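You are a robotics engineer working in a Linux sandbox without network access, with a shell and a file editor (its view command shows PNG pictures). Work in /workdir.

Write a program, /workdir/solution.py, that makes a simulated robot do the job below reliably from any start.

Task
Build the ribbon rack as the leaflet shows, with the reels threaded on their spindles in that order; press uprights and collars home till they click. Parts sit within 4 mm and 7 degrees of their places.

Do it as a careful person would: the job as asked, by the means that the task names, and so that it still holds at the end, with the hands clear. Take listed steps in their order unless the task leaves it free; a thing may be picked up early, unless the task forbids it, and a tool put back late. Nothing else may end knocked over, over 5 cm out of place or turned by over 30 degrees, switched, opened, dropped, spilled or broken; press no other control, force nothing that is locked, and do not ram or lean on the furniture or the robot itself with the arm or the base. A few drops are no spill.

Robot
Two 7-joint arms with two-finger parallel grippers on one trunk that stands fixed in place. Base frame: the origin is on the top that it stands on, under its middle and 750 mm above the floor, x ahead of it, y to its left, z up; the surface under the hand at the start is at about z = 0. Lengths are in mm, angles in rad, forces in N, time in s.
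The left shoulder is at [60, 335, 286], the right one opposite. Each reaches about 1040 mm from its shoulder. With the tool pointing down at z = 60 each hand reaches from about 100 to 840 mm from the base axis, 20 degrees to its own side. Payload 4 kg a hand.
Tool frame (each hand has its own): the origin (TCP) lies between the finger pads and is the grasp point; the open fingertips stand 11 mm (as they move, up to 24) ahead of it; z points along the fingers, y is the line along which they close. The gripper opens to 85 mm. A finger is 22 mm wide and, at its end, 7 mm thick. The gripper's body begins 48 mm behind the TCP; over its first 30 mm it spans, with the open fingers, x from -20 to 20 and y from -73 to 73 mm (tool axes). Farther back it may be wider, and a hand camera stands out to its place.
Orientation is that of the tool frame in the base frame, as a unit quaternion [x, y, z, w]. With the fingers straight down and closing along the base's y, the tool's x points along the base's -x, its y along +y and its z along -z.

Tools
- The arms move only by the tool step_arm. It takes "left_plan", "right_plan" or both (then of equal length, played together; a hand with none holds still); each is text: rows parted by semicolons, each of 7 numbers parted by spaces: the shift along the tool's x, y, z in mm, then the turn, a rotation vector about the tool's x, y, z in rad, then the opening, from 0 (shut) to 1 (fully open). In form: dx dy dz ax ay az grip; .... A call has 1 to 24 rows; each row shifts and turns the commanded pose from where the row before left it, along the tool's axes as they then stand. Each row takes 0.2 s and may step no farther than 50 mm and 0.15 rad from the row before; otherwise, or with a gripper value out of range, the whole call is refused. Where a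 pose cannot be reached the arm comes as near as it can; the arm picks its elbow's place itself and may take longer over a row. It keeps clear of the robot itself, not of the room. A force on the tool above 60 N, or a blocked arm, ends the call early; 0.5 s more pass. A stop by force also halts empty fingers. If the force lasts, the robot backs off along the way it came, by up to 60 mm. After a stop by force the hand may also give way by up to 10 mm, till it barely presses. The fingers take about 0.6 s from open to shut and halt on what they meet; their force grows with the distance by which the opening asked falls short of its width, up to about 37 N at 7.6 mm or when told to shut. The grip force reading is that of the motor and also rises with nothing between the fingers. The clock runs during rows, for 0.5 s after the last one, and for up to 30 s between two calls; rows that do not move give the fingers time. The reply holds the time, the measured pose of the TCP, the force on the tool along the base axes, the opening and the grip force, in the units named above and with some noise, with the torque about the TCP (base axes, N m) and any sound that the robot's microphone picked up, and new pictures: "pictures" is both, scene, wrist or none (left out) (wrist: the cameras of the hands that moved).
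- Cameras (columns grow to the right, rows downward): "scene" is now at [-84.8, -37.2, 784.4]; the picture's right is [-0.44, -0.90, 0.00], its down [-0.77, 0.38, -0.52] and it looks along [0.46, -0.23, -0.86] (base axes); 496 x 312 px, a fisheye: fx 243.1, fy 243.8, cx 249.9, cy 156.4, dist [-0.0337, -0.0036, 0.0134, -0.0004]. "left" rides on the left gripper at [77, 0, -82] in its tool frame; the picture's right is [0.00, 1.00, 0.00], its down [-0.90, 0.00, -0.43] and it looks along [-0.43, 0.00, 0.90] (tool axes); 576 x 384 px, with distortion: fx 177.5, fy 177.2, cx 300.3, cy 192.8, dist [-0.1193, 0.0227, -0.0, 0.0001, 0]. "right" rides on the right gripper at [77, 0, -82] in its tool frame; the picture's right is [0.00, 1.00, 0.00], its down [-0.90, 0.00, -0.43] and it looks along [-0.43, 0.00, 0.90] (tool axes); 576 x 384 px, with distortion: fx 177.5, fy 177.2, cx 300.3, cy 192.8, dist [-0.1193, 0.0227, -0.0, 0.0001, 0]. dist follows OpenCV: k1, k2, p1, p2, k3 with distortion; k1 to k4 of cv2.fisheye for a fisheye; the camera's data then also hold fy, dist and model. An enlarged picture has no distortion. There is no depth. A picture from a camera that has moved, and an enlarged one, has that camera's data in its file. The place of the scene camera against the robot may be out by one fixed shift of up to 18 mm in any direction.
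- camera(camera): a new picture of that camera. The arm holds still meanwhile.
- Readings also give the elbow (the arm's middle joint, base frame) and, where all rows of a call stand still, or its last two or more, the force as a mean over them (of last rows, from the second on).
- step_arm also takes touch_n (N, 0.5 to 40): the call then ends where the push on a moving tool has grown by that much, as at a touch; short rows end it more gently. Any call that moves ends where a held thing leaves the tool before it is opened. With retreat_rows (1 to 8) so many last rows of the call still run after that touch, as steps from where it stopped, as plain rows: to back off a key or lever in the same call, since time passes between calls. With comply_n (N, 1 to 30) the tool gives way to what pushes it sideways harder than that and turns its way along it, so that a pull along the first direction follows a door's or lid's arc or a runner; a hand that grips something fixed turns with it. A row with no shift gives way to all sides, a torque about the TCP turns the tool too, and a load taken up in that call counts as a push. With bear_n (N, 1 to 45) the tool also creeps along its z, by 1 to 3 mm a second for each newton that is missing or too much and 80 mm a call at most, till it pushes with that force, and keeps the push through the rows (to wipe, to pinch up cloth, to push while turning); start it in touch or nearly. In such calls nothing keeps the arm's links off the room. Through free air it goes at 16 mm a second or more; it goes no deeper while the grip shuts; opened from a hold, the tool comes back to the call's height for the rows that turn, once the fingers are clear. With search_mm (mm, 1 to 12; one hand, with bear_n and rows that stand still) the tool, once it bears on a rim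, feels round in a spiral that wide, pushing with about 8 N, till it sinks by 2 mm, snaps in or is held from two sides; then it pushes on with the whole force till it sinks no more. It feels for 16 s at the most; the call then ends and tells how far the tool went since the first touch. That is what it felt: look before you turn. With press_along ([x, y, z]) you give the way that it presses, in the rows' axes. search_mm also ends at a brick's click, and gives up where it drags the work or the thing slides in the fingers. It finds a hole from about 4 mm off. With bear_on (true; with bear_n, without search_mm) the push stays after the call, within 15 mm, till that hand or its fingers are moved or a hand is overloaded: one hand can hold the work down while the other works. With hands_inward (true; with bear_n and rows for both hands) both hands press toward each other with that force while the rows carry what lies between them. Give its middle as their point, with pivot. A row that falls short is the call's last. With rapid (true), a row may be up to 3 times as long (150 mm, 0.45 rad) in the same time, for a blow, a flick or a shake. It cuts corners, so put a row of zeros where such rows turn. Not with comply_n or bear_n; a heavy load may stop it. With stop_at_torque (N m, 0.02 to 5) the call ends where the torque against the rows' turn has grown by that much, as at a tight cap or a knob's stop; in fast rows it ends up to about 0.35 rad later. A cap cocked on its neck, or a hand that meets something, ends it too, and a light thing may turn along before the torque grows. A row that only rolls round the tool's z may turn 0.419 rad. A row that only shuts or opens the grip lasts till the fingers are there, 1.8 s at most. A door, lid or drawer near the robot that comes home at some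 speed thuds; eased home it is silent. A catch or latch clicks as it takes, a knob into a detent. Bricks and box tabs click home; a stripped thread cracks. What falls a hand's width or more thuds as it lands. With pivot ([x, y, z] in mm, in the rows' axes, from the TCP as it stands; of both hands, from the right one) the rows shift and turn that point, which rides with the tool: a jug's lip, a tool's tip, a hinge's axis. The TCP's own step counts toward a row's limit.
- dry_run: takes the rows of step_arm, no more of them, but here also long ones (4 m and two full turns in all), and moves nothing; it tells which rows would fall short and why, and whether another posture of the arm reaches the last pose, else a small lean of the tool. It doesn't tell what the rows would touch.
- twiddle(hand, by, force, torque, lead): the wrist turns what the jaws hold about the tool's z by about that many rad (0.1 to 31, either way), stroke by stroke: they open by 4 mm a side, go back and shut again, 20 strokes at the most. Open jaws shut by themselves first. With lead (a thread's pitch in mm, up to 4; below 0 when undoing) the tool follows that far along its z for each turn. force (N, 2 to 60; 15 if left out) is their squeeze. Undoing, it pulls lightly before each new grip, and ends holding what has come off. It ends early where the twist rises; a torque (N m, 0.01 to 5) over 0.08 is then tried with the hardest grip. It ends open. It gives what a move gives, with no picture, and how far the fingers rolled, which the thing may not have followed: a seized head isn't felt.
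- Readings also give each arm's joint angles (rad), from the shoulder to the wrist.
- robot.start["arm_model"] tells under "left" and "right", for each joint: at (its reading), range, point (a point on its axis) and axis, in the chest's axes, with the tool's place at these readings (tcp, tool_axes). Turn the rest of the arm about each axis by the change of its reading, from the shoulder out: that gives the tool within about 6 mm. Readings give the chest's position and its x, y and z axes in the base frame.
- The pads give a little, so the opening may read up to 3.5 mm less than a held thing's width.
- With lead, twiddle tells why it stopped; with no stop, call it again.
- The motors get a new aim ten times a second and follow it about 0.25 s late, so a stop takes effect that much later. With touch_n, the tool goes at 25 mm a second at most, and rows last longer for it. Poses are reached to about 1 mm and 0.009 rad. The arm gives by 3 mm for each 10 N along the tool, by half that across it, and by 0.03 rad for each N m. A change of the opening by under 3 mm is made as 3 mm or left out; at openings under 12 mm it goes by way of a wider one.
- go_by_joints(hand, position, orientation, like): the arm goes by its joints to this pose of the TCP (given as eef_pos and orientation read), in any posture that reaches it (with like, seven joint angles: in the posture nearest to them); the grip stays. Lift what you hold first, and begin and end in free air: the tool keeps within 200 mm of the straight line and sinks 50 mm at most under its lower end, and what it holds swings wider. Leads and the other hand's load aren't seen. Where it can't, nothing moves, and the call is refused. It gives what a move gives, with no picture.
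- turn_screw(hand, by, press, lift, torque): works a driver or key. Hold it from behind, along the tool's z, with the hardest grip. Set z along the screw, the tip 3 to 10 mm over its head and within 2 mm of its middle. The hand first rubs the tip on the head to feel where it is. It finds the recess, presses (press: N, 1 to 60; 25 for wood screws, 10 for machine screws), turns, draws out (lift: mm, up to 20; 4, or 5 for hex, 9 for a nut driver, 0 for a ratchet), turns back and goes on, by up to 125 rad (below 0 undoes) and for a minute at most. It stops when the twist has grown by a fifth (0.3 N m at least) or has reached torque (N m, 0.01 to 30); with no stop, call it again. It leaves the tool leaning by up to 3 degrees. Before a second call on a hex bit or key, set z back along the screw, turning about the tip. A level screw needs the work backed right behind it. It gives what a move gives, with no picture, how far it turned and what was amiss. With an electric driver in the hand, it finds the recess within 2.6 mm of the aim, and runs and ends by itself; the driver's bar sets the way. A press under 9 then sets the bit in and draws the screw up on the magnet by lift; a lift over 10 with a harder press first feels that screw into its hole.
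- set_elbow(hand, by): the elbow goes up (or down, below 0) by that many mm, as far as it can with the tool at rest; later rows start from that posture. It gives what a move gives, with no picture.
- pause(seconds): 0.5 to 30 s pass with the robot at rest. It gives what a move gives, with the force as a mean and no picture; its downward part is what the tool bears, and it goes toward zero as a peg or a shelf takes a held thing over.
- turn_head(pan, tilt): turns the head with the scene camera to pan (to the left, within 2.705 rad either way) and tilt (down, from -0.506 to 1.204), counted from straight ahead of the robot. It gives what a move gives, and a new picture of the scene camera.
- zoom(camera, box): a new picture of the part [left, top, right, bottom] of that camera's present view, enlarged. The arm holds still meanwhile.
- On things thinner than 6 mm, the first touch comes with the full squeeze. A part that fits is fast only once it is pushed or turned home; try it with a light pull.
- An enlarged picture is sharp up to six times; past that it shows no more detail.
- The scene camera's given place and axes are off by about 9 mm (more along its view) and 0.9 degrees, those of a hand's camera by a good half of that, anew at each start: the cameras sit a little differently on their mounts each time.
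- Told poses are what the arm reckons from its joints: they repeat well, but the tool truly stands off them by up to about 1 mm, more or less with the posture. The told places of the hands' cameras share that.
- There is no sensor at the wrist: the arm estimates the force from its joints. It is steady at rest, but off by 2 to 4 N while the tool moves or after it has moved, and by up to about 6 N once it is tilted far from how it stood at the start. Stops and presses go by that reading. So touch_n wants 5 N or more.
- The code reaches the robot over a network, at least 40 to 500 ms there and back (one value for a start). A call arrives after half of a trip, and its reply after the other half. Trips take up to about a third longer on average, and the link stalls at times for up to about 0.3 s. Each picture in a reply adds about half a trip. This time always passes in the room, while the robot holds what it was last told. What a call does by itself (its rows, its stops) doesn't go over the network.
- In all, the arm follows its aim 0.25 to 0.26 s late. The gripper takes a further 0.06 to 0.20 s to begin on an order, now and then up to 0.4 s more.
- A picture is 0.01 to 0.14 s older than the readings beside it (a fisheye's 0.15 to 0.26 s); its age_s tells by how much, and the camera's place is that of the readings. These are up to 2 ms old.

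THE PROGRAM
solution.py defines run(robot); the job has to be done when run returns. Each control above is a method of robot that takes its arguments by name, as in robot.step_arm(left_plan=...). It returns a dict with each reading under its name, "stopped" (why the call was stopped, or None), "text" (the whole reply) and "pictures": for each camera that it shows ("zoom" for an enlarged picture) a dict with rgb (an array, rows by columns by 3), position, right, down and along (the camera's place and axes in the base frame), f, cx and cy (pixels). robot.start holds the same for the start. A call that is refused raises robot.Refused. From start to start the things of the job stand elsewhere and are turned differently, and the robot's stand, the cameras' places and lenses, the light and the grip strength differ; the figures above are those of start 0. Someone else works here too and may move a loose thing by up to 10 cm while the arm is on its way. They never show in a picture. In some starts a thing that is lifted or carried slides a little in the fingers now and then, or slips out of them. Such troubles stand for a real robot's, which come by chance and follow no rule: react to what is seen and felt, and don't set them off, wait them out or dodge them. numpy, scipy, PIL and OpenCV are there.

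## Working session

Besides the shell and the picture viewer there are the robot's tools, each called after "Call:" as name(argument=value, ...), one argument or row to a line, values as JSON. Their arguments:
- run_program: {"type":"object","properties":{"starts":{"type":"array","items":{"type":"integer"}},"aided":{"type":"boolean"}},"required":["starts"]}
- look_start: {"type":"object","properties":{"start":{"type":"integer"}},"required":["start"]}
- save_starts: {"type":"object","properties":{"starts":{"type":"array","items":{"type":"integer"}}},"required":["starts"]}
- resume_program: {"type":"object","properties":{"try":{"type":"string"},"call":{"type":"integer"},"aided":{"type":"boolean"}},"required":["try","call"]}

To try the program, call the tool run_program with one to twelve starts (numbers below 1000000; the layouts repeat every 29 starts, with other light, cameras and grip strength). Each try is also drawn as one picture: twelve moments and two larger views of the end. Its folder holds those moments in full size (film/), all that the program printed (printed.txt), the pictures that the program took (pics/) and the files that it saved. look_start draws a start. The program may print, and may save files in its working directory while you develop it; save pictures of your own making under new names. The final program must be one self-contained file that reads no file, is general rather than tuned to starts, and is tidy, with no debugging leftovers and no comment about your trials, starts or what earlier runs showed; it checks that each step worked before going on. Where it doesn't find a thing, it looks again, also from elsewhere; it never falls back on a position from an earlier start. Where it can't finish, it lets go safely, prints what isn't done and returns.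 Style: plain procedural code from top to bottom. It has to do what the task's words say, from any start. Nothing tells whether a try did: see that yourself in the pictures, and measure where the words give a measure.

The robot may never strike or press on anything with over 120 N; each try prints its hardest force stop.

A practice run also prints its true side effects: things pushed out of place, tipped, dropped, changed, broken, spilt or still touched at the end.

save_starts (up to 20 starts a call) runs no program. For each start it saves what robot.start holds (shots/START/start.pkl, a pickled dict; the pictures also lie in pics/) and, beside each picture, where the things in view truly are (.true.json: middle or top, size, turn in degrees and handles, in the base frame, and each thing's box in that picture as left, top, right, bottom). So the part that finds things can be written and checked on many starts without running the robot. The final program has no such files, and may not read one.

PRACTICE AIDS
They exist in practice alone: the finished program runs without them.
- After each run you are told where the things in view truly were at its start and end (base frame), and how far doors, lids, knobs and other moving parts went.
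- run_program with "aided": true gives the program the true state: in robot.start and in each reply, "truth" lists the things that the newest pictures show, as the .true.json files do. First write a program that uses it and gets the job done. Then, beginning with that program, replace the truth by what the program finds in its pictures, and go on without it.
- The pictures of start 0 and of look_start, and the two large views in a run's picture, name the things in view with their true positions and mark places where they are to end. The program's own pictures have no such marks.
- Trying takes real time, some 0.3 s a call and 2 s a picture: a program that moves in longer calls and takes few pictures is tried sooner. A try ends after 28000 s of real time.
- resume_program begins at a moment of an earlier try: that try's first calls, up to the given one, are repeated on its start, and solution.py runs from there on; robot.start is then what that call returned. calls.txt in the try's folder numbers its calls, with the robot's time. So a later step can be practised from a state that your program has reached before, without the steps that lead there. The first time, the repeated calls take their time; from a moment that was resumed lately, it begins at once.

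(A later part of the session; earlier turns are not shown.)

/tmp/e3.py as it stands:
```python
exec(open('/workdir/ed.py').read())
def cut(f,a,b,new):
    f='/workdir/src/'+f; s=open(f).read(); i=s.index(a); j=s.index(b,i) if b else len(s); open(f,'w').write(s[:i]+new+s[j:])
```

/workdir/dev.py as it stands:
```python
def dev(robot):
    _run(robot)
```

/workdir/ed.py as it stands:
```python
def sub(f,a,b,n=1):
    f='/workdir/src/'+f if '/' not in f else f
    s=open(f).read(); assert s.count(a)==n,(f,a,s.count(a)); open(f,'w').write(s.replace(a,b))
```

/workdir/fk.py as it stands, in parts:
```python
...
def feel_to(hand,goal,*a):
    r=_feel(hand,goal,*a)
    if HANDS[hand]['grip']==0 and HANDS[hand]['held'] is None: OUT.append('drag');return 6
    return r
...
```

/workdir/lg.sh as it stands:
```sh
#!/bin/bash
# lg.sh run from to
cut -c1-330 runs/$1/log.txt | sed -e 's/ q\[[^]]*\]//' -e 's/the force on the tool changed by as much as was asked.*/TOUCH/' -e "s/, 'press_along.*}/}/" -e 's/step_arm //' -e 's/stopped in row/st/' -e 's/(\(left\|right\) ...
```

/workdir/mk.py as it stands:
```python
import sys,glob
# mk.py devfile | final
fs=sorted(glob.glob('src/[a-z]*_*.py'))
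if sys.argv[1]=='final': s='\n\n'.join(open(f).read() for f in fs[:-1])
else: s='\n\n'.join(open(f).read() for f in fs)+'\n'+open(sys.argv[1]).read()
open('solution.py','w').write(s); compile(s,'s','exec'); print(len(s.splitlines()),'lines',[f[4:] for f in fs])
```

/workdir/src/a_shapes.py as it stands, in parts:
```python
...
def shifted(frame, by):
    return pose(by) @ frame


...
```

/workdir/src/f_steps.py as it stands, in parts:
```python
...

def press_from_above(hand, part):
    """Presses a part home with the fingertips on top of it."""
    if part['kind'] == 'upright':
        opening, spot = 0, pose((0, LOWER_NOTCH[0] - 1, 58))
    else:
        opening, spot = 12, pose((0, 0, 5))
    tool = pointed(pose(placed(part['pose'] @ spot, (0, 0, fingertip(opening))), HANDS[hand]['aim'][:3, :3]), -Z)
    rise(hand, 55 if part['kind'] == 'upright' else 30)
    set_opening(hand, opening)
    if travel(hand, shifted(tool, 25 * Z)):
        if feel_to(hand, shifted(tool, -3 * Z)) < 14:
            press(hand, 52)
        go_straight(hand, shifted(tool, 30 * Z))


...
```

```bash
cd /workdir && ./lg.sh 020_start9 105 140 | grep -E 'fit|grip|search_mm|touch_n' | cut -c1-200; echo; ./lg.sh 019_start3 85 112 | grep -E 'fit|grip|search_mm|touch_n'| cut -c1-200; echo; for r in runs/019* runs/02*; do grep -E "grip case.*upright|held upright" $r/log.txt | head -4 | sed -E 's/.*(pitch.*) cpu.*/\1/; s/.*held upright . //; s/ at .*//' | tr '\n' '|'; echo; done | cut -c1-170 | head -30
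```

```text
[105 t270.1] fit 41 k43 c105 held upright 1 0.84 d[ 0.6 -0.3  0.3] r[-0.   0.3 -0. ] at [501.1 -39.6  46. ]
[106 t270.1] fit 42 k44 c106 rest base 0.95 d[-0.1 -0.5 -0.2] r[ 0.1 -0.   0. ] at [ 511.6 -104.7   -0.2]
  109 right 8r {'touch_n': 6} t275.4 p[483.1, -42.2, 91.9] e[0.5 0.2 2.4] F[-1.0, 1.1, 0.3] w12.0 st 8 : TOUCH
[115 t283.2] grip case 45 upright 2 right pitch 0 z 66 cpu 0.1
[118 t290.2] fit 43 k46 c118 rest tray 0.97 d[ 0.1  0.6 -0. ] r[ 0.  -0.   0.1] at [ 539.7 -364.4   -0.5]
[118 t290.2] fit 44 k47 c118 rest upright 2 0.90 d[ 0.5 -0.7  1. ] r[0.  0.  0.1] at [ 478.9 -457.4   21.5]
  120 right 12r {'touch_n': 6.0} t294.9 p[462.4, -456.7, 88.0] e[ 1.6 -0.1  0.5] F[-0.7, 1.7, -0.3] w23.9 
[126 t306.5] fit 45 k48 c126 held upright 2 0.86 d[-2.6 -0.8  0.2] r[-0.1  0.9 -0. ] at [ 519.8 -170.3   46. ]
[127 t306.5] fit 46 k49 c127 rest base 0.96 d[ 0.4  0.6 -0.1] r[-0.   0.  -0.1] at [ 512.  -104.1   -0.3]
  130 right 8r {'touch_n': 6} t311.2 p[506.5, -170.5, 102.5] e[ 0.5  0.9 13.3] F[-1.4, 0.6, 0.8] w12.0 st 6 : TOUCH
  131 right 5r {'touch_n': 11} t312.7 p[506.7, -170.6, 102.3] e[ 0.7  0.8 13.1] F[-1.4, 0.8, 1.0] w12.0 st 4 : TOUCH
  132 right 3r {'bear_n': 9, 'search_mm': 4} t319.9 p[505.6, -173.6, 95.8] e[-0.4 -2.2 -6.5] F[-2.1, 0.6, 0.3] w12.0 the right tool went since the first touch: [-1.3, -3.1, -6.8] st 3 (rig
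  133 right 3r {'touch_n': 9} t321.4 p[505.6, -173.4, 95.7] e[0.  0.2 6.7] F[-1.7, 0.7, 0.3] w12.0 st 3 : TOUCH
  134 right 3r {'bear_n': 9, 'search_mm': 4} t338.8 p[506.8, -176.8, 91.8] e[ 1.2 -3.2 -3.9] F[0.1, 7.0, 6.8] w12.0 the right tool went since the first touch: [1.2, -3.6, -3.8]
  135 right 1r {'touch_n': 9} t339.7 p[506.3, -177.3, 91.7] e[-0.5 -0.5  5.9] F[-1.3, 6.9, 11.4] w12.0 

[86 t172.1] fit 31 k34 c86 held upright 1 0.83 d[-0.5  1.3  0.5] r[ 0. -0.  0.] at [516.4 -59.3  46.2]
[87 t172.1] fit 32 k35 c87 rest base 0.91 d[ 0.4 -0.5  0. ] r[ 0. -0.  0.] at [583.5 -65.9   0. ]
  90 right 8r {'touch_n': 6} t175.7 p[516.8, -79.6, 101.9] e[-0.2  0.6 12.4] F[-0.2, 0.7, -0.5] w11.9 st 6 : TOUCH
  91 right 5r {'touch_n': 11} t177.3 p[517.1, -80.0, 91.7] e[0.1 0.2 2.2] F[-2.1, -0.4, 6.2] w11.9 
[96 t182.8] grip case 36 upright 2 right pitch 0 z 66 cpu 0.1
[99 t189.2] fit 33 k37 c99 rest upright 2 0.89 d[ 0.7 -0.2  1. ] r[ 0.  -0.  -0.2] at [ 486.  -411.9   21.7]
  101 right 12r {'touch_n': 6.0} t193.3 p[468.6, -413.6, 88.5] e[ 0.5 -0.3  0.7] F[-0.6, 0.3, 1.2] w24.1 
[106 t201.9] fit 34 k38 c106 held upright 2 0.82 d[-0.6 -1.6 -0.3] r[-1.2  0.1  0. ] at [648.7 -71.4  46.1]
[107 t201.9] fit 35 k39 c107 rest base 0.85 d[ 0.1 -0.3 -0.2] r[ 0.  -0.   0.3] at [583.6 -66.2  -0.2]
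  109 right 8r {'touch_n': 6} t204.8 p[648.7, -88.2, 101.4] e[ 0.3  0.3 11.7] F[-1.9, -0.4, 2.3] w11.9 st 6 : TOUCH
  110 right 5r {'touch_n': 11} t206.3 p[649.2, -90.0, 96.3] e[ 0.8 -1.5  6.6] F[-3.0, -3.2, 10.9] w11.9 

pitch 0 z 66|0.83 d[-0.7 -0.3 -0.3] r[ 0.  0. -0.]|pitch 0 z 66|0.85 d[ 0.4 -0.4 -0.1] r[-0.1 -0.5  0. ]|
pitch 0 z 66|0.86 d[-0.4 -0.1 -0.4] r[-0.  -0.1  0. ]|pitch 0 z 66|0.83 d[-1.5 -0.3 -0.4] r[0.1 1.5 0. ]|
pitch 0 z 66|0.85 d[-0.1 -0.1 -1.2] r[-0.   0.7  0. ]|pitch 0 z 66|0.79 d[-0.5 -0.  -1.8] r[ 0.  -0.2 -0. ]|
pitch 0 z 66|0.80 d[ 0.9 -0.4 -0.6] r[-0.  -0.3 -0. ]|pitch 0 z 66|0.84 d[-1.6 -0.  -0.5] r[ 0.1  1.2 -0. ]|
pitch 0 z 66|0.75 d[-0.  -0.7  0.4] r[ 0.   0.5 -0. ]|pitch 0 z 66|0.81 d[-1.2 -0.7 -5.9] r[0.1 1.1 0. ]|
pitch 0 z 66|0.83 d[-0.5  1.3  0.5] r[ 0. -0.  0.]|pitch 0 z 66|0.82 d[-0.6 -1.6 -0.3] r[-1.2  0.1  0. ]|
pitch 0 z 66|0.76 d[ 0.6 -0.2 -0.6] r[ 0.  -0.3 -0. ]|pitch 0 z 66|0.82 d[-0.6 -0.2  0.4] r[-0.1  0.8 -0. ]|
pitch 0 z 66|0.84 d[ 0.4 -0.8  0.1] r[-0.  -0.3  0. ]|pitch 0 z 66|0.84 d[ 0.1 -0.8 -0.7] r[-0.  -0.3  0. ]|
pitch 0 z 66|0.85 d[-0.6 -0.3 -6.5] r[-0.2 -0.  -0. ]|0.77 d[ 0.4 -0.3  0.8] r[-0.9 -0.2 -0. ]|pitch 0 z 66|
pitch 0 z 66|0.84 d[ 0.8 -0.   0.7] r[-0.1  0.6 -0. ]|pitch 0 z 66|0.87 d[ 0.1 -0.1 -0.4] r[-0.   0.2  0. ]|
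pitch 0 z 66|0.84 d[ 0.1 -0.2  1. ] r[-0.1  0.6 -0. ]|pitch 0 z 66|0.78 d[-1.5 -0.9 -5.5] r[-0.4  1.8  0. ]|
pitch 0 z 66|pitch 0 z 66|0.84 d[ 0.6 -0.3 -1. ] r[-0.  -0.2 -0. ]|pitch 0 z 66|
pitch 0 z 66|0.84 d[ 0.7 -0.2  0.3] r[-0.  -0.2  0. ]|pitch 0 z 66|0.85 d[-2.1 -0.1 -1.7] r[ 0.   0.5 -0. ]|
pitch 0 z 66|0.82 d[ 0.2 -0.4  0.1] r[ 0.  0. -0.]|pitch 0 z 66|0.86 d[ 0.3 -0.3  0.2] r[-0.  -0.3 -0. ]|
pitch 0 z 66|0.72 d[-0.5 -0.5 -0.5] r[0.  0.4 0. ]|pitch 0 z 66|0.79 d[-0.7 -0.7 -1.9] r[ 0.   0.4 -0. ]|
pitch 0 z 66|0.83 d[-0.6 -0.8  0.6] r[-1.   0.1 -0. ]|pitch 0 z 66|0.73 d[-0.6  0.2 -1. ] r[ 0. -0.  0.]|
pitch 0 z 66|0.86 d[-0.3 -0.7  0.4] r[ 0.1  0.4 -0. ]|pitch 0 z 66|0.81 d[ -2.3  -0.1 -12.3] r[0.5 3.5 0. ]|
pitch 0 z 66|0.78 d[-1.2 -0.2 -0.9] r[-0.1  1.  -0. ]|pitch 0 z 66|0.82 d[-0.5  0.1  0.8] r[-0.   0.5 -0. ]|
pitch 0 z 66|0.85 d[  0.3  -2.  -13.1] r[-1.9 -0.4 -0. ]|0.82 d[ 0.1 -0.   0.2] r[-0.1 -0.   0. ]|pitch 0 z 66|
pitch 0 z 66|0.84 d[ 0.6 -0.3  0.3] r[-0.   0.3 -0. ]|pitch 0 z 66|0.86 d[-2.6 -0.8  0.2] r[-0.1  0.9 -0. ]|
pitch 15 z 66|0.87 d[-0.3 -0.2  1.2] r[-0.1  0.6 -0. ]|pitch 0 z 66|0.85 d[ 0.3 -0.2 -0.8] r[-0.1  0.5 -0. ]|
pitch 15 z 66|0.77 d[-1.8 -0.3  0.5] r[ 0.1  0.4 -0. ]|pitch 0 z 66|0.86 d[-0.5  0.   0.4] r[ 0.   0.1 -0. ]|
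pitch 0 z 70|0.80 d[ 0.5 -0.5 -0.2] r[ 0.   0.3 -0. ]|pitch 0 z 66|0.80 d[-0.1 -0.1 -6.5] r[0. 0. 0.]|
pitch 0 z 70|0.82 d[-0.9 -1.3  3.7] r[-1.5  0.1 -0. ]|pitch 0 z 66|pitch 0 z 66|
pitch 15 z 66|0.81 d[ 0.2 -0.1  0.2] r[-0.  -0.2  0. ]|pitch 0 z 66|0.84 d[-0.1 -0.2 -0. ] r[-0.1 -0.5 -0. ]|
pitch 15 z 66|0.86 d[ 0.2 -2.1 -7. ] r[-2.9 -0.6  0. ]|0.87 d[ 0.1  1.6 -0.1] r[1.6 0.3 0. ]|pitch 0 z 66|
```

```bash
cd /workdir && cat > /tmp/p.py <<'E'
exec(open('/tmp/e3.py').read())
sub('f_steps.py','''def press_from_above(hand, part):
    """Presses a part home with the fingertips on top of it."""''','''def press_from_above(hand, part, place):
    """Presses a part home with the fingertips on top of it, unless it stands too high to be in its place."""''')
sub('f_steps.py',"if feel_to(hand, shifted(tool, -3 * Z)) < 14:","if feel_to(hand, shifted(tool, -3 * Z)) < place['entered'] + 4:")
sub('f_steps.py',"press_from_above(hand, part)\n","press_from_above(hand, part, place)\n")
E
python3 /tmp/p.py; python3 mk.py dev.py; df -h /workdir | tail -1
```

```text
2189 lines ['a_shapes.py', 'b_motion.py', 'c_vision.py', 'd_look.py', 'da_survey.py', 'db_search.py', 'e_handle.py', 'f_steps.py', 'g_main.py', 'z_dev.py']
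/dev/vda        252G  2.5G   79G   4% /
```

Call:
run_program(
  starts=[2,5,6,7,9,11,12,13,14,15],
)

```text
start 2: the program ran to its end; ended at 1173 s after 595 calls; force stops 0; side effects: none; picture: runs/022_start2/film.png
truly, at the start (base frame, mm): ribbon rack base middle [480.0, -55.0, 12.0], turned 87.0 degrees; reel spindle middle [483.0, -278.0, 84.0], turned 90.0 degrees; narrow ribbon reel middle [418.0, 223.0, 18.0], turned 0.0 degrees; narrow ribbon reel middle [626.0, 296.0, 18.0], turned 90.0 degrees; narrow ribbon reel middle [566.0, 130.0, 18.0], turned -71.0 degrees; narrow ribbon reel middle [404.0, 307.0, 16.0], turned 39.0 degrees; narrow ribbon reel middle [631.0, 228.0, 18.0], turned 1.0 degrees; reel spindle middle [483.0, -218.0, 84.0], turned 90.0 degrees; wide ribbon reel middle [373.0, 128.0, 13.0], turned 95.0 degrees; wide ribbon reel middle [540.0, 296.0, 21.0], turned 90.0 degrees; wide ribbon reel middle [668.0, 69.0, 17.0], turned -163.0 degrees; wide ribbon reel middle [540.0, 210.0, 21.0], turned 90.0 degrees; guide bar middle [638.0, -388.0, 14.0], turned 117.0 degrees; rack upright middle [487.0, -408.0, 69.0], turned 90.0 degrees; rack upright middle [487.0, -348.0, 69.0], turned 90.0 degrees; spindle collar middle [573.0, -282.0, 13.0], turned 90.0 degrees
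truly, at the end (base frame, mm): ribbon rack base middle [480.0, -55.0, 12.0], turned 87.0 degrees; reel spindle middle [428.0, -51.0, 119.0], turned -3.0 degrees; narrow ribbon reel middle [426.0, -95.0, 118.0], turned -3.0 degrees; narrow ribbon reel middle [428.0, -73.0, 118.0], turned -3.0 degrees; narrow ribbon reel middle [429.0, -53.0, 118.0], turned -3.0 degrees; narrow ribbon reel middle [429.0, -33.0, 118.0], turned -3.0 degrees; narrow ribbon reel middle [430.0, -13.0, 118.0], turned -3.0 degrees; reel spindle middle [491.0, -55.0, 69.0], turned -3.0 degrees; wide ribbon reel middle [489.0, -96.0, 68.0], turned -3.0 degrees; wide ribbon reel middle [490.0, -70.0, 68.0], turned -3.0 degrees; wide ribbon reel middle [491.0, -45.0, 68.0], turned 177.0 degrees; wide ribbon reel middle [493.0, -19.0, 68.0], turned -3.0 degrees; guide bar middle [539.0, -57.0, 50.0], turned 87.0 degrees; rack upright middle [476.0, -121.0, 72.0], turned 87.0 degrees; rack upright middle [483.0, 11.0, 72.0], turned 87.0 degrees; spindle collar middle [494.0, -1.0, 69.0], turned -3.0 degrees
Looking again: the upright 1 did not click.
The rack is built.
cpu 87

start 5: the program ran to its end; ended at 1326 s after 643 calls; force stops 0; side effects: none; picture: runs/022_start5/film.png
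truly, at the start (base frame, mm): ribbon rack base middle [527.0, -53.0, 12.0], turned 95.0 degrees; reel spindle middle [548.0, -268.0, 19.0], turned -164.0 degrees; narrow ribbon reel middle [444.0, 200.0, 18.0], turned 166.0 degrees; narrow ribbon reel middle [708.0, 213.0, 10.0], turned 0.0 degrees; narrow ribbon reel middle [540.0, 124.0, 18.0], turned 90.0 degrees; narrow ribbon reel middle [454.0, 314.0, 18.0], turned -73.0 degrees; narrow ribbon reel middle [626.0, 210.0, 18.0], turned 90.0 degrees; reel spindle middle [480.0, -215.0, 84.0], turned 90.0 degrees; wide ribbon reel middle [450.0, 104.0, 21.0], turned 82.0 degrees; wide ribbon reel middle [582.0, 309.0, 21.0], turned 123.0 degrees; wide ribbon reel middle [675.0, -113.0, 13.0], turned -18.0 degrees; wide ribbon reel middle [540.0, 210.0, 21.0], turned 90.0 degrees; guide bar middle [690.0, -320.0, 8.0], turned -88.0 degrees; rack upright middle [483.0, -405.0, 69.0], turned 90.0 degrees; rack upright middle [483.0, -345.0, 69.0], turned 90.0 degrees; spindle collar middle [610.0, -417.0, 13.0], turned -9.0 degrees
truly, at the end (base frame, mm): ribbon rack base middle [527.0, -53.0, 12.0], turned 95.0 degrees; reel spindle middle [539.0, -51.0, 69.0], turned 5.0 degrees; narrow ribbon reel middle [479.0, -100.0, 118.0], turned -174.0 degrees; narrow ribbon reel middle [477.0, -79.0, 118.0], turned 6.0 degrees; narrow ribbon reel middle [475.0, -59.0, 118.0], turned -174.0 degrees; narrow ribbon reel middle [473.0, -38.0, 118.0], turned 5.0 degrees; narrow ribbon reel middle [471.0, -18.0, 118.0], turned -143.0 degrees; reel spindle middle [475.0, -57.0, 119.0], turned -175.0 degrees; wide ribbon reel middle [543.0, -92.0, 68.0], turned -175.0 degrees; wide ribbon reel middle [540.0, -66.0, 68.0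], turned 6.0 degrees; wide ribbon reel middle [538.0, -40.0, 68.0], turned -175.0 degrees; wide ribbon reel middle [535.0, -15.0, 68.0], turned 5.0 degrees; guide bar middle [585.0, -47.0, 50.0], turned -85.0 degrees; rack upright middle [533.0, -118.0, 72.0], turned 95.0 degrees; rack upright middle [520.0, 13.0, 72.0], turned 95.0 degrees; spindle collar middle [534.0, 2.0, 69.0], turned -175.0 degrees
Looking again: the upright 2 slipped out.
Looking again: the purple slipped out.
Looking again: the purple slipped out.
Looking again: the bar is not where it was.
The rack is built.
cpu 114

start 6: the program ran to its end; ended at 949 s after 490 calls; force stops 0; side effects: none; picture: runs/022_start6/film.png
truly, at the start (base frame, mm): ribbon rack base middle [504.0, -143.0, 12.0], turned 9.0 degrees; reel spindle middle [694.0, -426.0, 15.0], turned 20.0 degrees; narrow ribbon reel middle [427.0, 119.0, 18.0], turned -77.0 degrees; narrow ribbon reel middle [664.0, 215.0, 18.0], turned -145.0 degrees; narrow ribbon reel middle [540.0, 24.0, 18.0], turned 90.0 degrees; narrow ribbon reel middle [454.0, 196.0, 18.0], turned 90.0 degrees; narrow ribbon reel middle [661.0, 106.0, 18.0], turned -75.0 degrees; reel spindle middle [480.0, -315.0, 84.0], turned 90.0 degrees; wide ribbon reel middle [430.0, 14.0, 21.0], turned -129.0 degrees; wide ribbon reel middle [540.0, 196.0, 21.0], turned 90.0 degrees; wide ribbon reel middle [705.0, -96.0, 13.0], turned -43.0 degrees; wide ribbon reel middle [540.0, 110.0, 21.0], turned 90.0 degrees; guide bar middle [650.0, -410.0, 24.0], turned 90.0 degrees; rack upright middle [483.0, -505.0, 69.0], turned 90.0 degrees; rack upright middle [483.0, -445.0, 69.0], turned 90.0 degrees; spindle collar middle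 [609.0, -422.0, 13.0], turned -117.0 degrees
truly, at the end (base frame, mm): ribbon rack base middle [504.0, -143.0, 12.0], turned 8.0 degrees; reel spindle middle [506.0, -155.0, 69.0], turned 98.0 degrees; narrow ribbon reel middle [454.0, -98.0, 118.0], turned -82.0 degrees; narrow ribbon reel middle [475.0, -95.0, 118.0], turned 98.0 degrees; narrow ribbon reel middle [495.0, -92.0, 118.0], turned 99.0 degrees; narrow ribbon reel middle [515.0, -89.0, 118.0], turned 99.0 degrees; narrow ribbon reel middle [535.0, -86.0, 118.0], turned -81.0 degrees; reel spindle middle [497.0, -92.0, 119.0], turned 98.0 degrees; wide ribbon reel middle [466.0, -161.0, 68.0], turned -82.0 degrees; wide ribbon reel middle [491.0, -157.0, 68.0], turned 98.0 degrees; wide ribbon reel middle [517.0, -154.0, 68.0], turned -82.0 degrees; wide ribbon reel middle [542.0, -150.0, 68.0], turned 98.0 degrees; guide bar middle [513.0, -201.0, 50.0], turned 8.0 degrees; rack upright middle [438.0, -152.0, 72.0], turned 8.0 degrees; rack upright middle [569.0, -133.0, 72.0], turned 8.0 degrees; spindle collar middle [559.0, -147.0, 69.0], turned -82.0 degrees
The rack is built.
cpu 66

start 7: the program ran to its end; ended at 744 s after 385 calls; force stops 0; side effects: none; picture: runs/022_start7/film.png
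truly, at the start (base frame, mm): ribbon rack base middle [467.0, -95.0, 12.0], turned 83.0 degrees; reel spindle middle [595.0, -422.0, 19.0], turned 33.0 degrees; narrow ribbon reel middle [454.0, 160.0, 18.0], turned 90.0 degrees; narrow ribbon reel middle [707.0, 254.0, 10.0], turned 139.0 degrees; narrow ribbon reel middle [540.0, 74.0, 18.0], turned 90.0 degrees; narrow ribbon reel middle [411.0, 249.0, 17.0], turned -47.0 degrees; narrow ribbon reel middle [705.0, 146.0, 10.0], turned 77.0 degrees; reel spindle middle [480.0, -265.0, 84.0], turned 90.0 degrees; wide ribbon reel middle [432.0, 74.0, 21.0], turned -126.0 degrees; wide ribbon reel middle [548.0, 258.0, 21.0], turned 37.0 degrees; wide ribbon reel middle [678.0, -178.0, 13.0], turned 172.0 degrees; wide ribbon reel middle [613.0, 152.0, 21.0], turned -114.0 degrees; guide bar middle [650.0, -360.0, 24.0], turned 90.0 degrees; rack upright middle [483.0, -455.0, 69.0], turned 90.0 degrees; rack upright middle [483.0, -395.0, 69.0], turned 90.0 degrees; spindle collar middle [704.0, -409.0, 5.0], turned -6.0 degrees
truly, at the end (base frame, mm): ribbon rack base middle [467.0, -95.0, 12.0], turned 84.0 degrees; reel spindle middle [602.0, -417.0, 19.0], turned 34.0 degrees; narrow ribbon reel middle [286.0, -332.0, 26.0], turned -11.0 degrees; narrow ribbon reel middle [290.0, -309.0, 26.0], turned -9.0 degrees; narrow ribbon reel middle [295.0, -286.0, 26.0], turned -13.0 degrees; narrow ribbon reel middle [301.0, -262.0, 27.0], turned 170.0 degrees; narrow ribbon reel middle [525.0, -69.0, 51.0], turned 7.0 degrees; reel spindle middle [295.0, -290.0, 26.0], turned 164.0 degrees; wide ribbon reel middle [432.0, 74.0, 21.0], turned -126.0 degrees; wide ribbon reel middle [548.0, 258.0, 21.0],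 turned 37.0 degrees; wide ribbon reel middle [678.0, -178.0, 13.0], turned 172.0 degrees; wide ribbon reel middle [613.0, 152.0, 21.0], turned -114.0 degrees; guide bar middle [650.0, -359.0, 24.0], turned 90.0 degrees; rack upright middle [459.0, -160.0, 72.0], turned 84.0 degrees; rack upright middle [474.0, -29.0, 72.0], turned 84.0 degrees; spindle collar middle [704.0, -409.0, 5.0], turned -6.0 degrees
Looking again: the upper roll slipped out.
Looking again: the upper roll is not to be seen.
Looking again: the upper roll is not to be seen.
Looking again: the upper roll is not to be seen.
Looking again: the upper roll is not to be seen.
Looking again: the upper roll is not to be seen.
Stopped, because the upper roll is not to be seen. Not done: laying in the upper roll, threading the lower roll, laying in the lower roll, laying in the bar, the last look.
cpu 63

start 9: the program ran to its end; ended at 1275 s after 593 calls; force stops 0; side effects: none; picture: runs/022_start9/film.png
truly, at the start (base frame, mm): ribbon rack base middle [512.0, -105.0, 12.0], turned 99.0 degrees; reel spindle middle [701.0, -370.0, 13.0], turned 96.0 degrees; narrow ribbon reel middle [454.0, 160.0, 18.0], turned 90.0 degrees; narrow ribbon reel middle [626.0, 246.0, 18.0], turned 90.0 degrees; narrow ribbon reel middle [540.0, 74.0, 18.0], turned 90.0 degrees; narrow ribbon reel middle [454.0, 246.0, 18.0], turned 90.0 degrees; narrow ribbon reel middle [711.0, 150.0, 10.0], turned -179.0 degrees; reel spindle middle [484.0, -268.0, 84.0], turned 87.0 degrees; wide ribbon reel middle [388.0, 71.0, 16.0], turned 110.0 degrees; wide ribbon reel middle [526.0, 183.0, 21.0], turned 176.0 degrees; wide ribbon reel middle [688.0, -58.0, 13.0], turned -59.0 degrees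; wide ribbon reel middle [607.0, 160.0, 21.0], turned -83.0 degrees; guide bar middle [653.0, -449.0, 13.0], turned 27.0 degrees; rack upright middle [478.0, -458.0, 69.0], turned 87.0 degrees; rack upright middle [481.0, -398.0, 69.0], turned 87.0 degrees; spindle collar middle [606.0, -407.0, 13.0], turned -80.0 degrees
truly, at the end (base frame, mm): ribbon rack base middle [512.0, -104.0, 12.0], turned 99.0 degrees; reel spindle middle [523.0, -103.0, 69.0], turned -171.0 degrees; narrow ribbon reel middle [469.0, -155.0, 118.0], turned -171.0 degrees; narrow ribbon reel middle [465.0, -134.0, 118.0], turned 10.0 degrees; narrow ribbon reel middle [462.0, -114.0, 118.0], turned 9.0 degrees; narrow ribbon reel middle [459.0, -94.0, 118.0], turned 9.0 degrees; narrow ribbon reel middle [455.0, -74.0, 118.0], turned -171.0 degrees; reel spindle middle [462.0, -112.0, 119.0], turned 9.0 degrees; wide ribbon reel middle [530.0, -143.0, 68.0], turned 9.0 degrees; wide ribbon reel middle [526.0, -117.0, 68.0], turned 9.0 degrees; wide ribbon reel middle [522.0, -92.0, 68.0], turned 9.0 degrees; wide ribbon reel middle [518.0, -67.0, 68.0], turned 9.0 degrees; guide bar middle [570.0, -96.0, 50.0], turned 99.0 degrees; rack upright middle [522.0, -170.0, 72.0], turned 99.0 degrees; rack upright middle [501.0, -39.0, 72.0], turned 99.0 degrees; spindle collar middle [453.0, -59.0, 119.0], turned -171.0 degrees
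Looking again: the fingers missed the green.
Looking again: the spindle 1 is not to be seen.
The rack is built.
cpu 136

start 11: the program ran to its end; ended at 985 s after 513 calls; force stops 0; side effects: none; picture: runs/022_start11/film.png
truly, at the start (base frame, mm): ribbon rack base middle [380.0, -51.0, 12.0], turned 143.0 degrees; reel spindle middle [601.0, -400.0, 14.0], turned -141.0 degrees; narrow ribbon reel middle [173.0, 116.0, 18.0], turned 135.0 degrees; narrow ribbon reel middle [338.0, 312.0, 10.0], turned 48.0 degrees; narrow ribbon reel middle [294.0, 116.0, 18.0], turned 135.0 degrees; narrow ribbon reel middle [112.0, 177.0, 18.0], turned 135.0 degrees; narrow ribbon reel middle [294.0, 238.0, 18.0], turned 135.0 degrees; reel spindle middle [491.0, -166.0, 84.0], turned 135.0 degrees; wide ribbon reel middle [202.0, -18.0, 13.0], turned -42.0 degrees; wide ribbon reel middle [173.0, 238.0, 21.0], turned 135.0 degrees; wide ribbon reel middle [502.0, 77.0, 13.0], turned 101.0 degrees; wide ribbon reel middle [233.0, 177.0, 21.0], turned 135.0 degrees; guide bar middle [679.0, -113.0, 24.0], turned 135.0 degrees; rack upright middle [628.0, -298.0, 69.0], turned 135.0 degrees; rack upright middle [585.0, -256.0, 69.0], turned 135.0 degrees; spindle collar middle [755.0, -204.0, 13.0], turned 167.0 degrees
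truly, at the end (base frame, mm): ribbon rack base middle [380.0, -51.0, 12.0], turned 143.0 degrees; narrow ribbon reel middle [383.0, -117.0, 118.0], turned -127.0 degrees; narrow ribbon reel middle [367.0, -104.0, 118.0], turned 53.0 degrees; narrow ribbon reel middle [350.0, -93.0, 118.0], turned -127.0 degrees; narrow ribbon reel middle [334.0, -80.0, 118.0], turned -127.0 degrees; narrow ribbon reel middle [318.0, -68.0, 118.0], turned -127.0 degrees; reel spindle middle [349.0, -91.0, 119.0], turned -127.0 degrees; wide ribbon reel middle [418.0, -66.0, 68.0], turned -127.0 degrees; wide ribbon reel middle [397.0, -50.0, 68.0], turned 53.0 degrees; wide ribbon reel middle [377.0, -35.0, 68.0], turned 53.0 degrees; wide ribbon reel middle [357.0, -19.0, 68.0], turned 53.0 degrees; guide bar middle [415.0, -5.0, 50.0], turned 143.0 degrees; rack upright middle [432.0, -91.0, 72.0], turned 143.0 degrees; rack upright middle [327.0, -11.0, 72.0], turned 143.0 degrees; spindle collar middle [306.0, -59.0, 119.0], turned -127.0 degrees; spindle collar middle [343.0, -9.0, 69.0], turned 53.0 degrees
The rack is built.
cpu 97

start 12: the program ran to its end; ended at 1025 s after 568 calls; force stops 0; side effects: none; picture: runs/022_start12/film.png
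truly, at the start (base frame, mm): ribbon rack base middle [458.0, -66.0, 12.0], turned 93.0 degrees; reel spindle middle [695.0, -340.0, 15.0], turned 116.0 degrees; narrow ribbon reel middle [454.0, 210.0, 18.0], turned 90.0 degrees; narrow ribbon reel middle [626.0, 296.0, 18.0], turned 90.0 degrees; narrow ribbon reel middle [540.0, 124.0, 18.0], turned 90.0 degrees; narrow ribbon reel middle [420.0, 292.0, 18.0], turned -178.0 degrees; narrow ribbon reel middle [676.0, 218.0, 16.0], turned 82.0 degrees; reel spindle middle [480.0, -215.0, 84.0], turned 90.0 degrees; wide ribbon reel middle [454.0, 124.0, 21.0], turned 90.0 degrees; wide ribbon reel middle [540.0, 296.0, 21.0], turned 90.0 degrees; wide ribbon reel middle [635.0, 14.0, 13.0], turned 99.0 degrees; wide ribbon reel middle [540.0, 210.0, 21.0], turned 90.0 degrees; guide bar middle [580.0, -407.0, 19.0], turned 143.0 degrees; rack upright middle [483.0, -405.0, 69.0], turned 90.0 degrees; rack upright middle [483.0, -345.0, 69.0], turned 90.0 degrees; spindle collar middle [596.0, -302.0, 13.0], turned -120.0 degrees
truly, at the end (base frame, mm): ribbon rack base middle [457.0, -60.0, 12.0], turned 92.0 degrees; reel spindle middle [469.0, -60.0, 69.0], turned -178.0 degrees; narrow ribbon reel middle [408.0, -105.0, 118.0], turned -178.0 degrees; narrow ribbon reel middle [407.0, -84.0, 118.0], turned -178.0 degrees; narrow ribbon reel middle [407.0, -64.0, 118.0], turned 2.0 degrees; narrow ribbon reel middle [405.0, -44.0, 118.0], turned -178.0 degrees; narrow ribbon reel middle [405.0, -23.0, 118.0], turned -178.0 degrees; reel spindle middle [406.0, -62.0, 119.0], turned -178.0 degrees; wide ribbon reel middle [471.0, -101.0, 68.0], turned 2.0 degrees; wide ribbon reel middle [470.0, -75.0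, 68.0], turned 2.0 degrees; wide ribbon reel middle [469.0, -49.0, 68.0], turned 2.0 degrees; wide ribbon reel middle [468.0, -24.0, 68.0], turned 2.0 degrees; guide bar middle [516.0, -57.0, 50.0], turned 93.0 degrees; rack upright middle [459.0, -126.0, 72.0], turned 92.0 degrees; rack upright middle [454.0, 6.0, 72.0], turned 92.0 degrees; spindle collar middle [404.0, -8.0, 119.0], turned -178.0 degrees
Looking again: the upright 1 did not click.
The rack is built.
cpu 93

start 13: the program ran to its end; ended at 1075 s after 552 calls; force stops 0; side effects: none; picture: runs/022_start13/film.png
truly, at the start (base frame, mm): ribbon rack base middle [524.0, -63.0, 12.0], turned 91.0 degrees; reel spindle middle [626.0, -377.0, 19.0], turned 35.0 degrees; narrow ribbon reel middle [398.0, 207.0, 15.0], turned 1.0 degrees; narrow ribbon reel middle [626.0, 296.0, 18.0], turned 90.0 degrees; narrow ribbon reel middle [540.0, 124.0, 18.0], turned 90.0 degrees; narrow ribbon reel middle [388.0, 291.0, 10.0], turned -169.0 degrees; narrow ribbon reel middle [708.0, 269.0, 10.0], turned -75.0 degrees; reel spindle middle [480.0, -215.0, 84.0], turned 90.0 degrees; wide ribbon reel middle [388.0, 119.0, 16.0], turned -48.0 degrees; wide ribbon reel middle [540.0, 296.0, 21.0], turned 90.0 degrees; wide ribbon reel middle [619.0, 92.0, 21.0], turned -67.0 degrees; wide ribbon reel middle [538.0, 222.0, 21.0], turned -158.0 degrees; guide bar middle [608.0, -447.0, 12.0], turned -10.0 degrees; rack upright middle [483.0, -405.0, 69.0], turned 90.0 degrees; rack upright middle [483.0, -345.0, 69.0], turned 90.0 degrees; spindle collar middle [613.0, -296.0, 13.0], turned -115.0 degrees
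truly, at the end (base frame, mm): ribbon rack base middle [520.0, -63.0, 12.0], turned 92.0 degrees; reel spindle middle [532.0, -62.0, 69.0], turned 1.0 degrees; narrow ribbon reel middle [471.0, -107.0, 118.0], turned 2.0 degrees; narrow ribbon reel middle [470.0, -86.0, 118.0], turned -178.0 degrees; narrow ribbon reel middle [469.0, -66.0, 118.0], turned -178.0 degrees; narrow ribbon reel middle [469.0, -46.0, 118.0], turned -178.0 degrees; narrow ribbon reel middle [469.0, -25.0, 118.0], turned 2.0 degrees; reel spindle middle [469.0, -64.0, 119.0], turned -178.0 degrees; wide ribbon reel middle [533.0, -103.0, 68.0], turned -179.0 degrees; wide ribbon reel middle [532.0, -77.0, 68.0], turned 1.0 degrees; wide ribbon reel middle [532.0, -51.0, 68.0], turned -179.0 degrees; wide ribbon reel middle [531.0, -26.0, 68.0], turned -179.0 degrees; guide bar middle [578.0, -64.0, 50.0], turned -88.0 degrees; rack upright middle [522.0, -129.0, 72.0], turned 92.0 degrees; rack upright middle [518.0, 3.0, 72.0], turned 92.0 degrees; spindle collar middle [531.0, -8.0, 69.0], turned -179.0 degrees
Looking again: the red slipped out.
The rack is built.
cpu 99

start 14: the program ran to its end; ended at 1013 s after 531 calls; force stops 0; side effects: none; picture: runs/022_start14/film.png
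truly, at the start (base frame, mm): ribbon rack base middle [483.0, -33.0, 12.0], turned 88.0 degrees; reel spindle middle [426.0, -463.0, 20.0], turned 126.0 degrees; narrow ribbon reel middle [384.0, 205.0, 10.0], turned -108.0 degrees; narrow ribbon reel middle [626.0, 296.0, 18.0], turned 90.0 degrees; narrow ribbon reel middle [527.0, 139.0, 18.0], turned -97.0 degrees; narrow ribbon reel middle [454.0, 296.0, 18.0], turned 90.0 degrees; narrow ribbon reel middle [626.0, 210.0, 18.0], turned 90.0 degrees; reel spindle middle [480.0, -215.0, 84.0], turned 90.0 degrees; wide ribbon reel middle [454.0, 124.0, 21.0], turned 90.0 degrees; wide ribbon reel middle [540.0, 296.0, 21.0], turned 90.0 degrees; wide ribbon reel middle [678.0, -26.0, 13.0], turned 121.0 degrees; wide ribbon reel middle [540.0, 210.0, 21.0], turned 90.0 degrees; guide bar middle [652.0, -384.0, 13.0], turned 41.0 degrees; rack upright middle [483.0, -405.0, 69.0], turned 90.0 degrees; rack upright middle [483.0, -345.0, 69.0], turned 90.0 degrees; spindle collar middle [714.0, -370.0, 5.0], turned -172.0 degrees
truly, at the end (base frame, mm): ribbon rack base middle [483.0, -32.0, 12.0], turned 88.0 degrees; reel spindle middle [495.0, -33.0, 69.0], turned 178.0 degrees; narrow ribbon reel middle [430.0, -74.0, 118.0], turned -2.0 degrees; narrow ribbon reel middle [431.0, -53.0, 118.0], turned -2.0 degrees; narrow ribbon reel middle [432.0, -33.0, 118.0], turned 178.0 degrees; narrow ribbon reel middle [432.0, -13.0, 118.0], turned -2.0 degrees; narrow ribbon reel middle [433.0, 8.0, 118.0], turned -2.0 degrees; reel spindle middle [431.0, -31.0, 119.0], turned -2.0 degrees; wide ribbon reel middle [493.0, -73.0, 68.0], turned -2.0 degrees; wide ribbon reel middle [494.0, -48.0, 68.0], turned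 -2.0 degrees; wide ribbon reel middle [495.0, -23.0, 68.0], turned -2.0 degrees; wide ribbon reel middle [496.0, 4.0, 68.0], turned -2.0 degrees; guide bar middle [542.0, -35.0, 50.0], turned 88.0 degrees; rack upright middle [481.0, -98.0, 72.0], turned 88.0 degrees; rack upright middle [485.0, 34.0, 72.0], turned 88.0 degrees; spindle collar middle [433.0, 23.0, 119.0], turned 178.0 degrees
Looking again: the spindle 1 is not where it was.
The rack is built.
cpu 101

start 15: the program ran to its end; ended at 996 s after 491 calls; force stops 0; side effects: none; picture: runs/022_start15/film.png
truly, at the start (base frame, mm): ribbon rack base middle [475.0, -39.0, 12.0], turned 97.0 degrees; reel spindle middle [597.0, -317.0, 19.0], turned -27.0 degrees; narrow ribbon reel middle [386.0, 225.0, 10.0], turned -148.0 degrees; narrow ribbon reel middle [632.0, 297.0, 18.0], turned 91.0 degrees; narrow ribbon reel middle [548.0, 124.0, 18.0], turned 91.0 degrees; narrow ribbon reel middle [417.0, 313.0, 17.0], turned -46.0 degrees; narrow ribbon reel middle [687.0, 214.0, 15.0], turned 140.0 degrees; reel spindle middle [480.0, -215.0, 84.0], turned 90.0 degrees; wide ribbon reel middle [407.0, 113.0, 18.0], turned -178.0 degrees; wide ribbon reel middle [546.0, 296.0, 21.0], turned 91.0 degrees; wide ribbon reel middle [633.0, -99.0, 13.0], turned -167.0 degrees; wide ribbon reel middle [594.0, 205.0, 21.0], turned 151.0 degrees; guide bar middle [709.0, -373.0, 8.0], turned -80.0 degrees; rack upright middle [483.0, -405.0, 69.0], turned 90.0 degrees; rack upright middle [483.0, -345.0, 69.0], turned 90.0 degrees; spindle collar middle [618.0, -416.0, 13.0], turned -86.0 degrees
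truly, at the end (base frame, mm): ribbon rack base middle [474.0, -44.0, 12.0], turned 97.0 degrees; reel spindle middle [486.0, -43.0, 69.0], turned -173.0 degrees; narrow ribbon reel middle [429.0, -94.0, 118.0], turned 7.0 degrees; narrow ribbon reel middle [427.0, -73.0, 118.0], turned -172.0 degrees; narrow ribbon reel middle [424.0, -53.0, 118.0], turned -173.0 degrees; narrow ribbon reel middle [421.0, -33.0, 118.0], turned 7.0 degrees; narrow ribbon reel middle [419.0, -13.0, 118.0], turned -173.0 degrees; reel spindle middle [424.0, -51.0, 119.0], turned -173.0 degrees; wide ribbon reel middle [491.0, -84.0, 68.0], turned -173.0 degrees; wide ribbon reel middle [488.0, -59.0, 68.0], turned 7.0 degrees; wide ribbon reel middle [485.0, -33.0, 68.0], turned 8.0 degrees; wide ribbon reel middle [481.0, -8.0, 68.0], turned 7.0 degrees; guide bar middle [532.0, -38.0, 50.0], turned -83.0 degrees; rack upright middle [482.0, -110.0, 72.0], turned 97.0 degrees; rack upright middle [466.0, 21.0, 72.0], turned 97.0 degrees; spindle collar middle [417.0, 2.0, 119.0], turned 7.0 degrees
The rack is built.
cpu 85
```

```bash
cd /workdir; ls runs/022_start7; grep -n "TROUBLE" runs/022_start*/log.txt | grep -v "no way to get" | cut -c1-120; n=$(grep -m1 "TROUBLE the upper roll slipped" runs/022_start7/log.txt | sed -E 's/^\[([0-9]+).*/\1/'); ./lg.sh 022_start7 $((n-26)) $((n+2)) | cut -c1-220
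```

```text
calls.txt
cases.pkl
film
film.png
log.txt
pics
printed.txt
sheet.pkl
solution.py
runs/022_start12/log.txt:147:[122 t237.2] TROUBLE the upright 1 did not click
runs/022_start13/log.txt:211:[180 t344.1] TROUBLE the red slipped out
runs/022_start14/log.txt:337:[299 t552.4] TROUBLE the spindle 1 is not where it was
runs/022_start2/log.txt:128:[109 t220.1] TROUBLE the upright 1 did not click
runs/022_start5/log.txt:148:[121 t264.4] TROUBLE the upright 2 slipped out
runs/022_start5/log.txt:442:[386 t782.4] TROUBLE the purple slipped out
runs/022_start5/log.txt:486:[420 t856.0] TROUBLE the purple slipped out
runs/022_start5/log.txt:651:[569 t1173.1] TROUBLE there is no way to lay the bar aside
runs/022_start5/log.txt:668:[584 t1222.0] TROUBLE the bar is not where it was
runs/022_start7/log.txt:315:[283 t568.7] TROUBLE the upper roll slipped out
runs/022_start7/log.txt:343:[301 t593.3] TROUBLE the upper roll is not to be seen
runs/022_start7/log.txt:370:[319 t626.5] TROUBLE the upper roll is not to be seen
runs/022_start7/log.txt:398:[337 t660.1] TROUBLE the upper roll is not to be seen
runs/022_start7/log.txt:422:[351 t680.3] TROUBLE the upper roll is not to be seen
runs/022_start7/log.txt:446:[365 t699.6] TROUBLE the upper roll is not to be seen
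runs/022_start7/log.txt:472:[382 t731.6] TROUBLE the upper roll is not to be seen
runs/022_start9/log.txt:287:[245 t523.1] TROUBLE the fingers missed the green
runs/022_start9/log.txt:420:[356 t735.1] TROUBLE the spindle 1 is not to be seen
  257 right 12r {'touch_n': 6.0} t521.4 p[544.9, -273.6, 34.3] e[0.  0.4 0.1] F[-1.6, 0.0, 1.0] w43.5 
  258 right 3r  t523.1 p[544.8, -273.6, 34.4] e[-0.1  0.4  0.2] F[-1.7, 0.4, 1.2] w30.4 
  259 right 5r  t524.8 p[545.1, -274.3, 64.1] e[ 0.2 -0.3 -0.1] F[-1.6, 2.0, -1.0] w30.4 
  260 right 15r  t528.8 p[469.8, -362.4, 191.1] e[ 0.4  0.2 -0.6] F[-0.8, 0.9, -2.0] w30.4 
[261 t528.8] fit 68 k79 c261 held collar 1 0.97 d[ 0.6 -0.6  2.7] r[ 2.4 -0.6  0.2] at [ 470.7 -363.2  172.6]
[262 t528.8] fit 69 k80 c262 rest spindle 2 0.80 d[-0.5 -0.2  0. ] r[ 0.2  0.6 -0. ] at [ 481.2 -325.9    8.3]
  263 right 3r  t531.1 p[480.6, -323.3, 188.9] e[-0.3  0.1 -0.1] F[-1.3, -0.6, 1.5] w30.4 
  264 right 12r {'touch_n': 6} t534.2 p[480.8, -323.6, 157.0] e[-0.1  0.   2. ] F[0.9, 0.4, 6.3] w30.4 
  265 right 3r  t535.7 p[480.8, -323.7, 155.5] e[-0.1 -0.1  0.5] F[0.1, 0.2, 1.5] w36.5 
  266 right 3r  t537.0 p[480.4, -323.5, 189.5] e[-0.5 -0.1  0.5] F[0.1, 1.3, -1.2] w36.5 
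  267 right 2r  t538.1 p[480.7, -323.2, 220.0] e[-0.2  0.2  1. ] F[-0.4, 0.3, -0.4] w36.5 
  268 right 3r  t539.9 p[480.8, -323.2, 219.9] e[-0.1  0.2  0.9] F[-0.5, 0.3, -0.4] w11.5 
  269 right 2r  t541.0 p[481.6, -325.4, 190.8] e[ 0.3 -0.4  0.2] F[-0.5, 1.4, -0.1] w11.5 
  270 right 10r {'touch_n': 6.0} t543.8 p[481.7, -324.7, 167.7] e[0.4 0.3 5.1] F[-1.9, 0.0, 2.2] w11.5 st 10 : TOUCH
  271 right 3r  t545.1 p[481.9, -324.6, 167.5] e[0.6 0.4 3.8] F[-2.1, 0.3, 9.3] w11.5 
  272 right 3r  t546.4 p[483.0, -324.3, 167.3] e[1.7 0.7 7.6] F[-3.5, -0.9, 16.9] w11.5 
  273 right 3r  t547.7 p[483.0, -324.1, 166.1] e[ 1.7  0.9 10.4] F[-4.1, -0.5, 23.8] w11.5 heard: snap
  274 right 2r  t548.8 p[481.7, -324.6, 166.4] e[0.4 0.4 0.3] F[0.0, -0.4, 3.9] w11.5 
  275 right 2r  t549.9 p[481.3, -324.5, 195.4] e[-0.   0.5 -0.2] F[0.0, -0.9, 1.0] w11.5 
[275 t549.9] grip case 81 upper roll right pitch 72 z 73 cpu 0.8
  276 right 3r  t552.8 p[481.3, -324.5, 195.1] e[-0.   0.5 -0.5] F[-0.2, -0.8, 1.1] w65.9 
  277 right 15r  t556.5 p[463.6, -391.6, 102.4] e[-0.  -0.2 -0.5] F[2.2, -0.7, 0.3] w65.9 
[278 t556.5] fit 70 k82 c278 rest tray 0.91 d[ 1.4 -0.9 -0.1] r[-0.  0.  0.] at [ 541.3 -360.1   -0.5]
[278 t556.5] fit 71 k83 c278 rest upper roll 0.91 d[-0.1  0.9  0. ] r[ 0.7 -1.   0. ] at [ 482.5 -326.     8.2]
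  279 right 2r  t558.1 p[471.9, -359.9, 90.9] e[-0.2  0.6 -0.3] F[-0.7, -2.4, 0.9] w65.9 
  280 right 12r {'touch_n': 6.0} t561.2 p[480.1, -328.5, 80.6] e[-0.7 -0.2 -0.2] F[0.8, -1.5, -1.5] w65.9 
  281 right 3r  t562.8 p[480.9, -328.7, 80.5] e[ 0.1 -0.4 -0.3] F[0.6, -2.8, -1.5] w53.8 
  282 right 6r  t564.7 p[480.4, -328.0, 110.9] e[-0.4  0.3  0.1] F[-1.3, -2.1, -1.1] w53.8 
  283 right 21r  t568.7 p[431.4, -151.3, 210.1] e[ 16.3 -59.6  50.3] F[-2.5, 0.5, 0.8] w0.0 heard: pop, thud, thud, thud, thud st 15 : the held thing left the tool; the commanded pose is now the measured one
[283 t568.7] TROUBLE the upper roll slipped out
  284 right 3r  t570.8 p[431.5, -151.1, 209.8] e[ 0.1  0.2 -0.3] F[-2.3, 0.3, 0.5] w85.1 
  285 right 14r  t574.4 p[510.6, -391.2, 344.6] e[-0.3 -0.7 -0.4] F[-0.2, -0.8, -0.4] w85.1 
```

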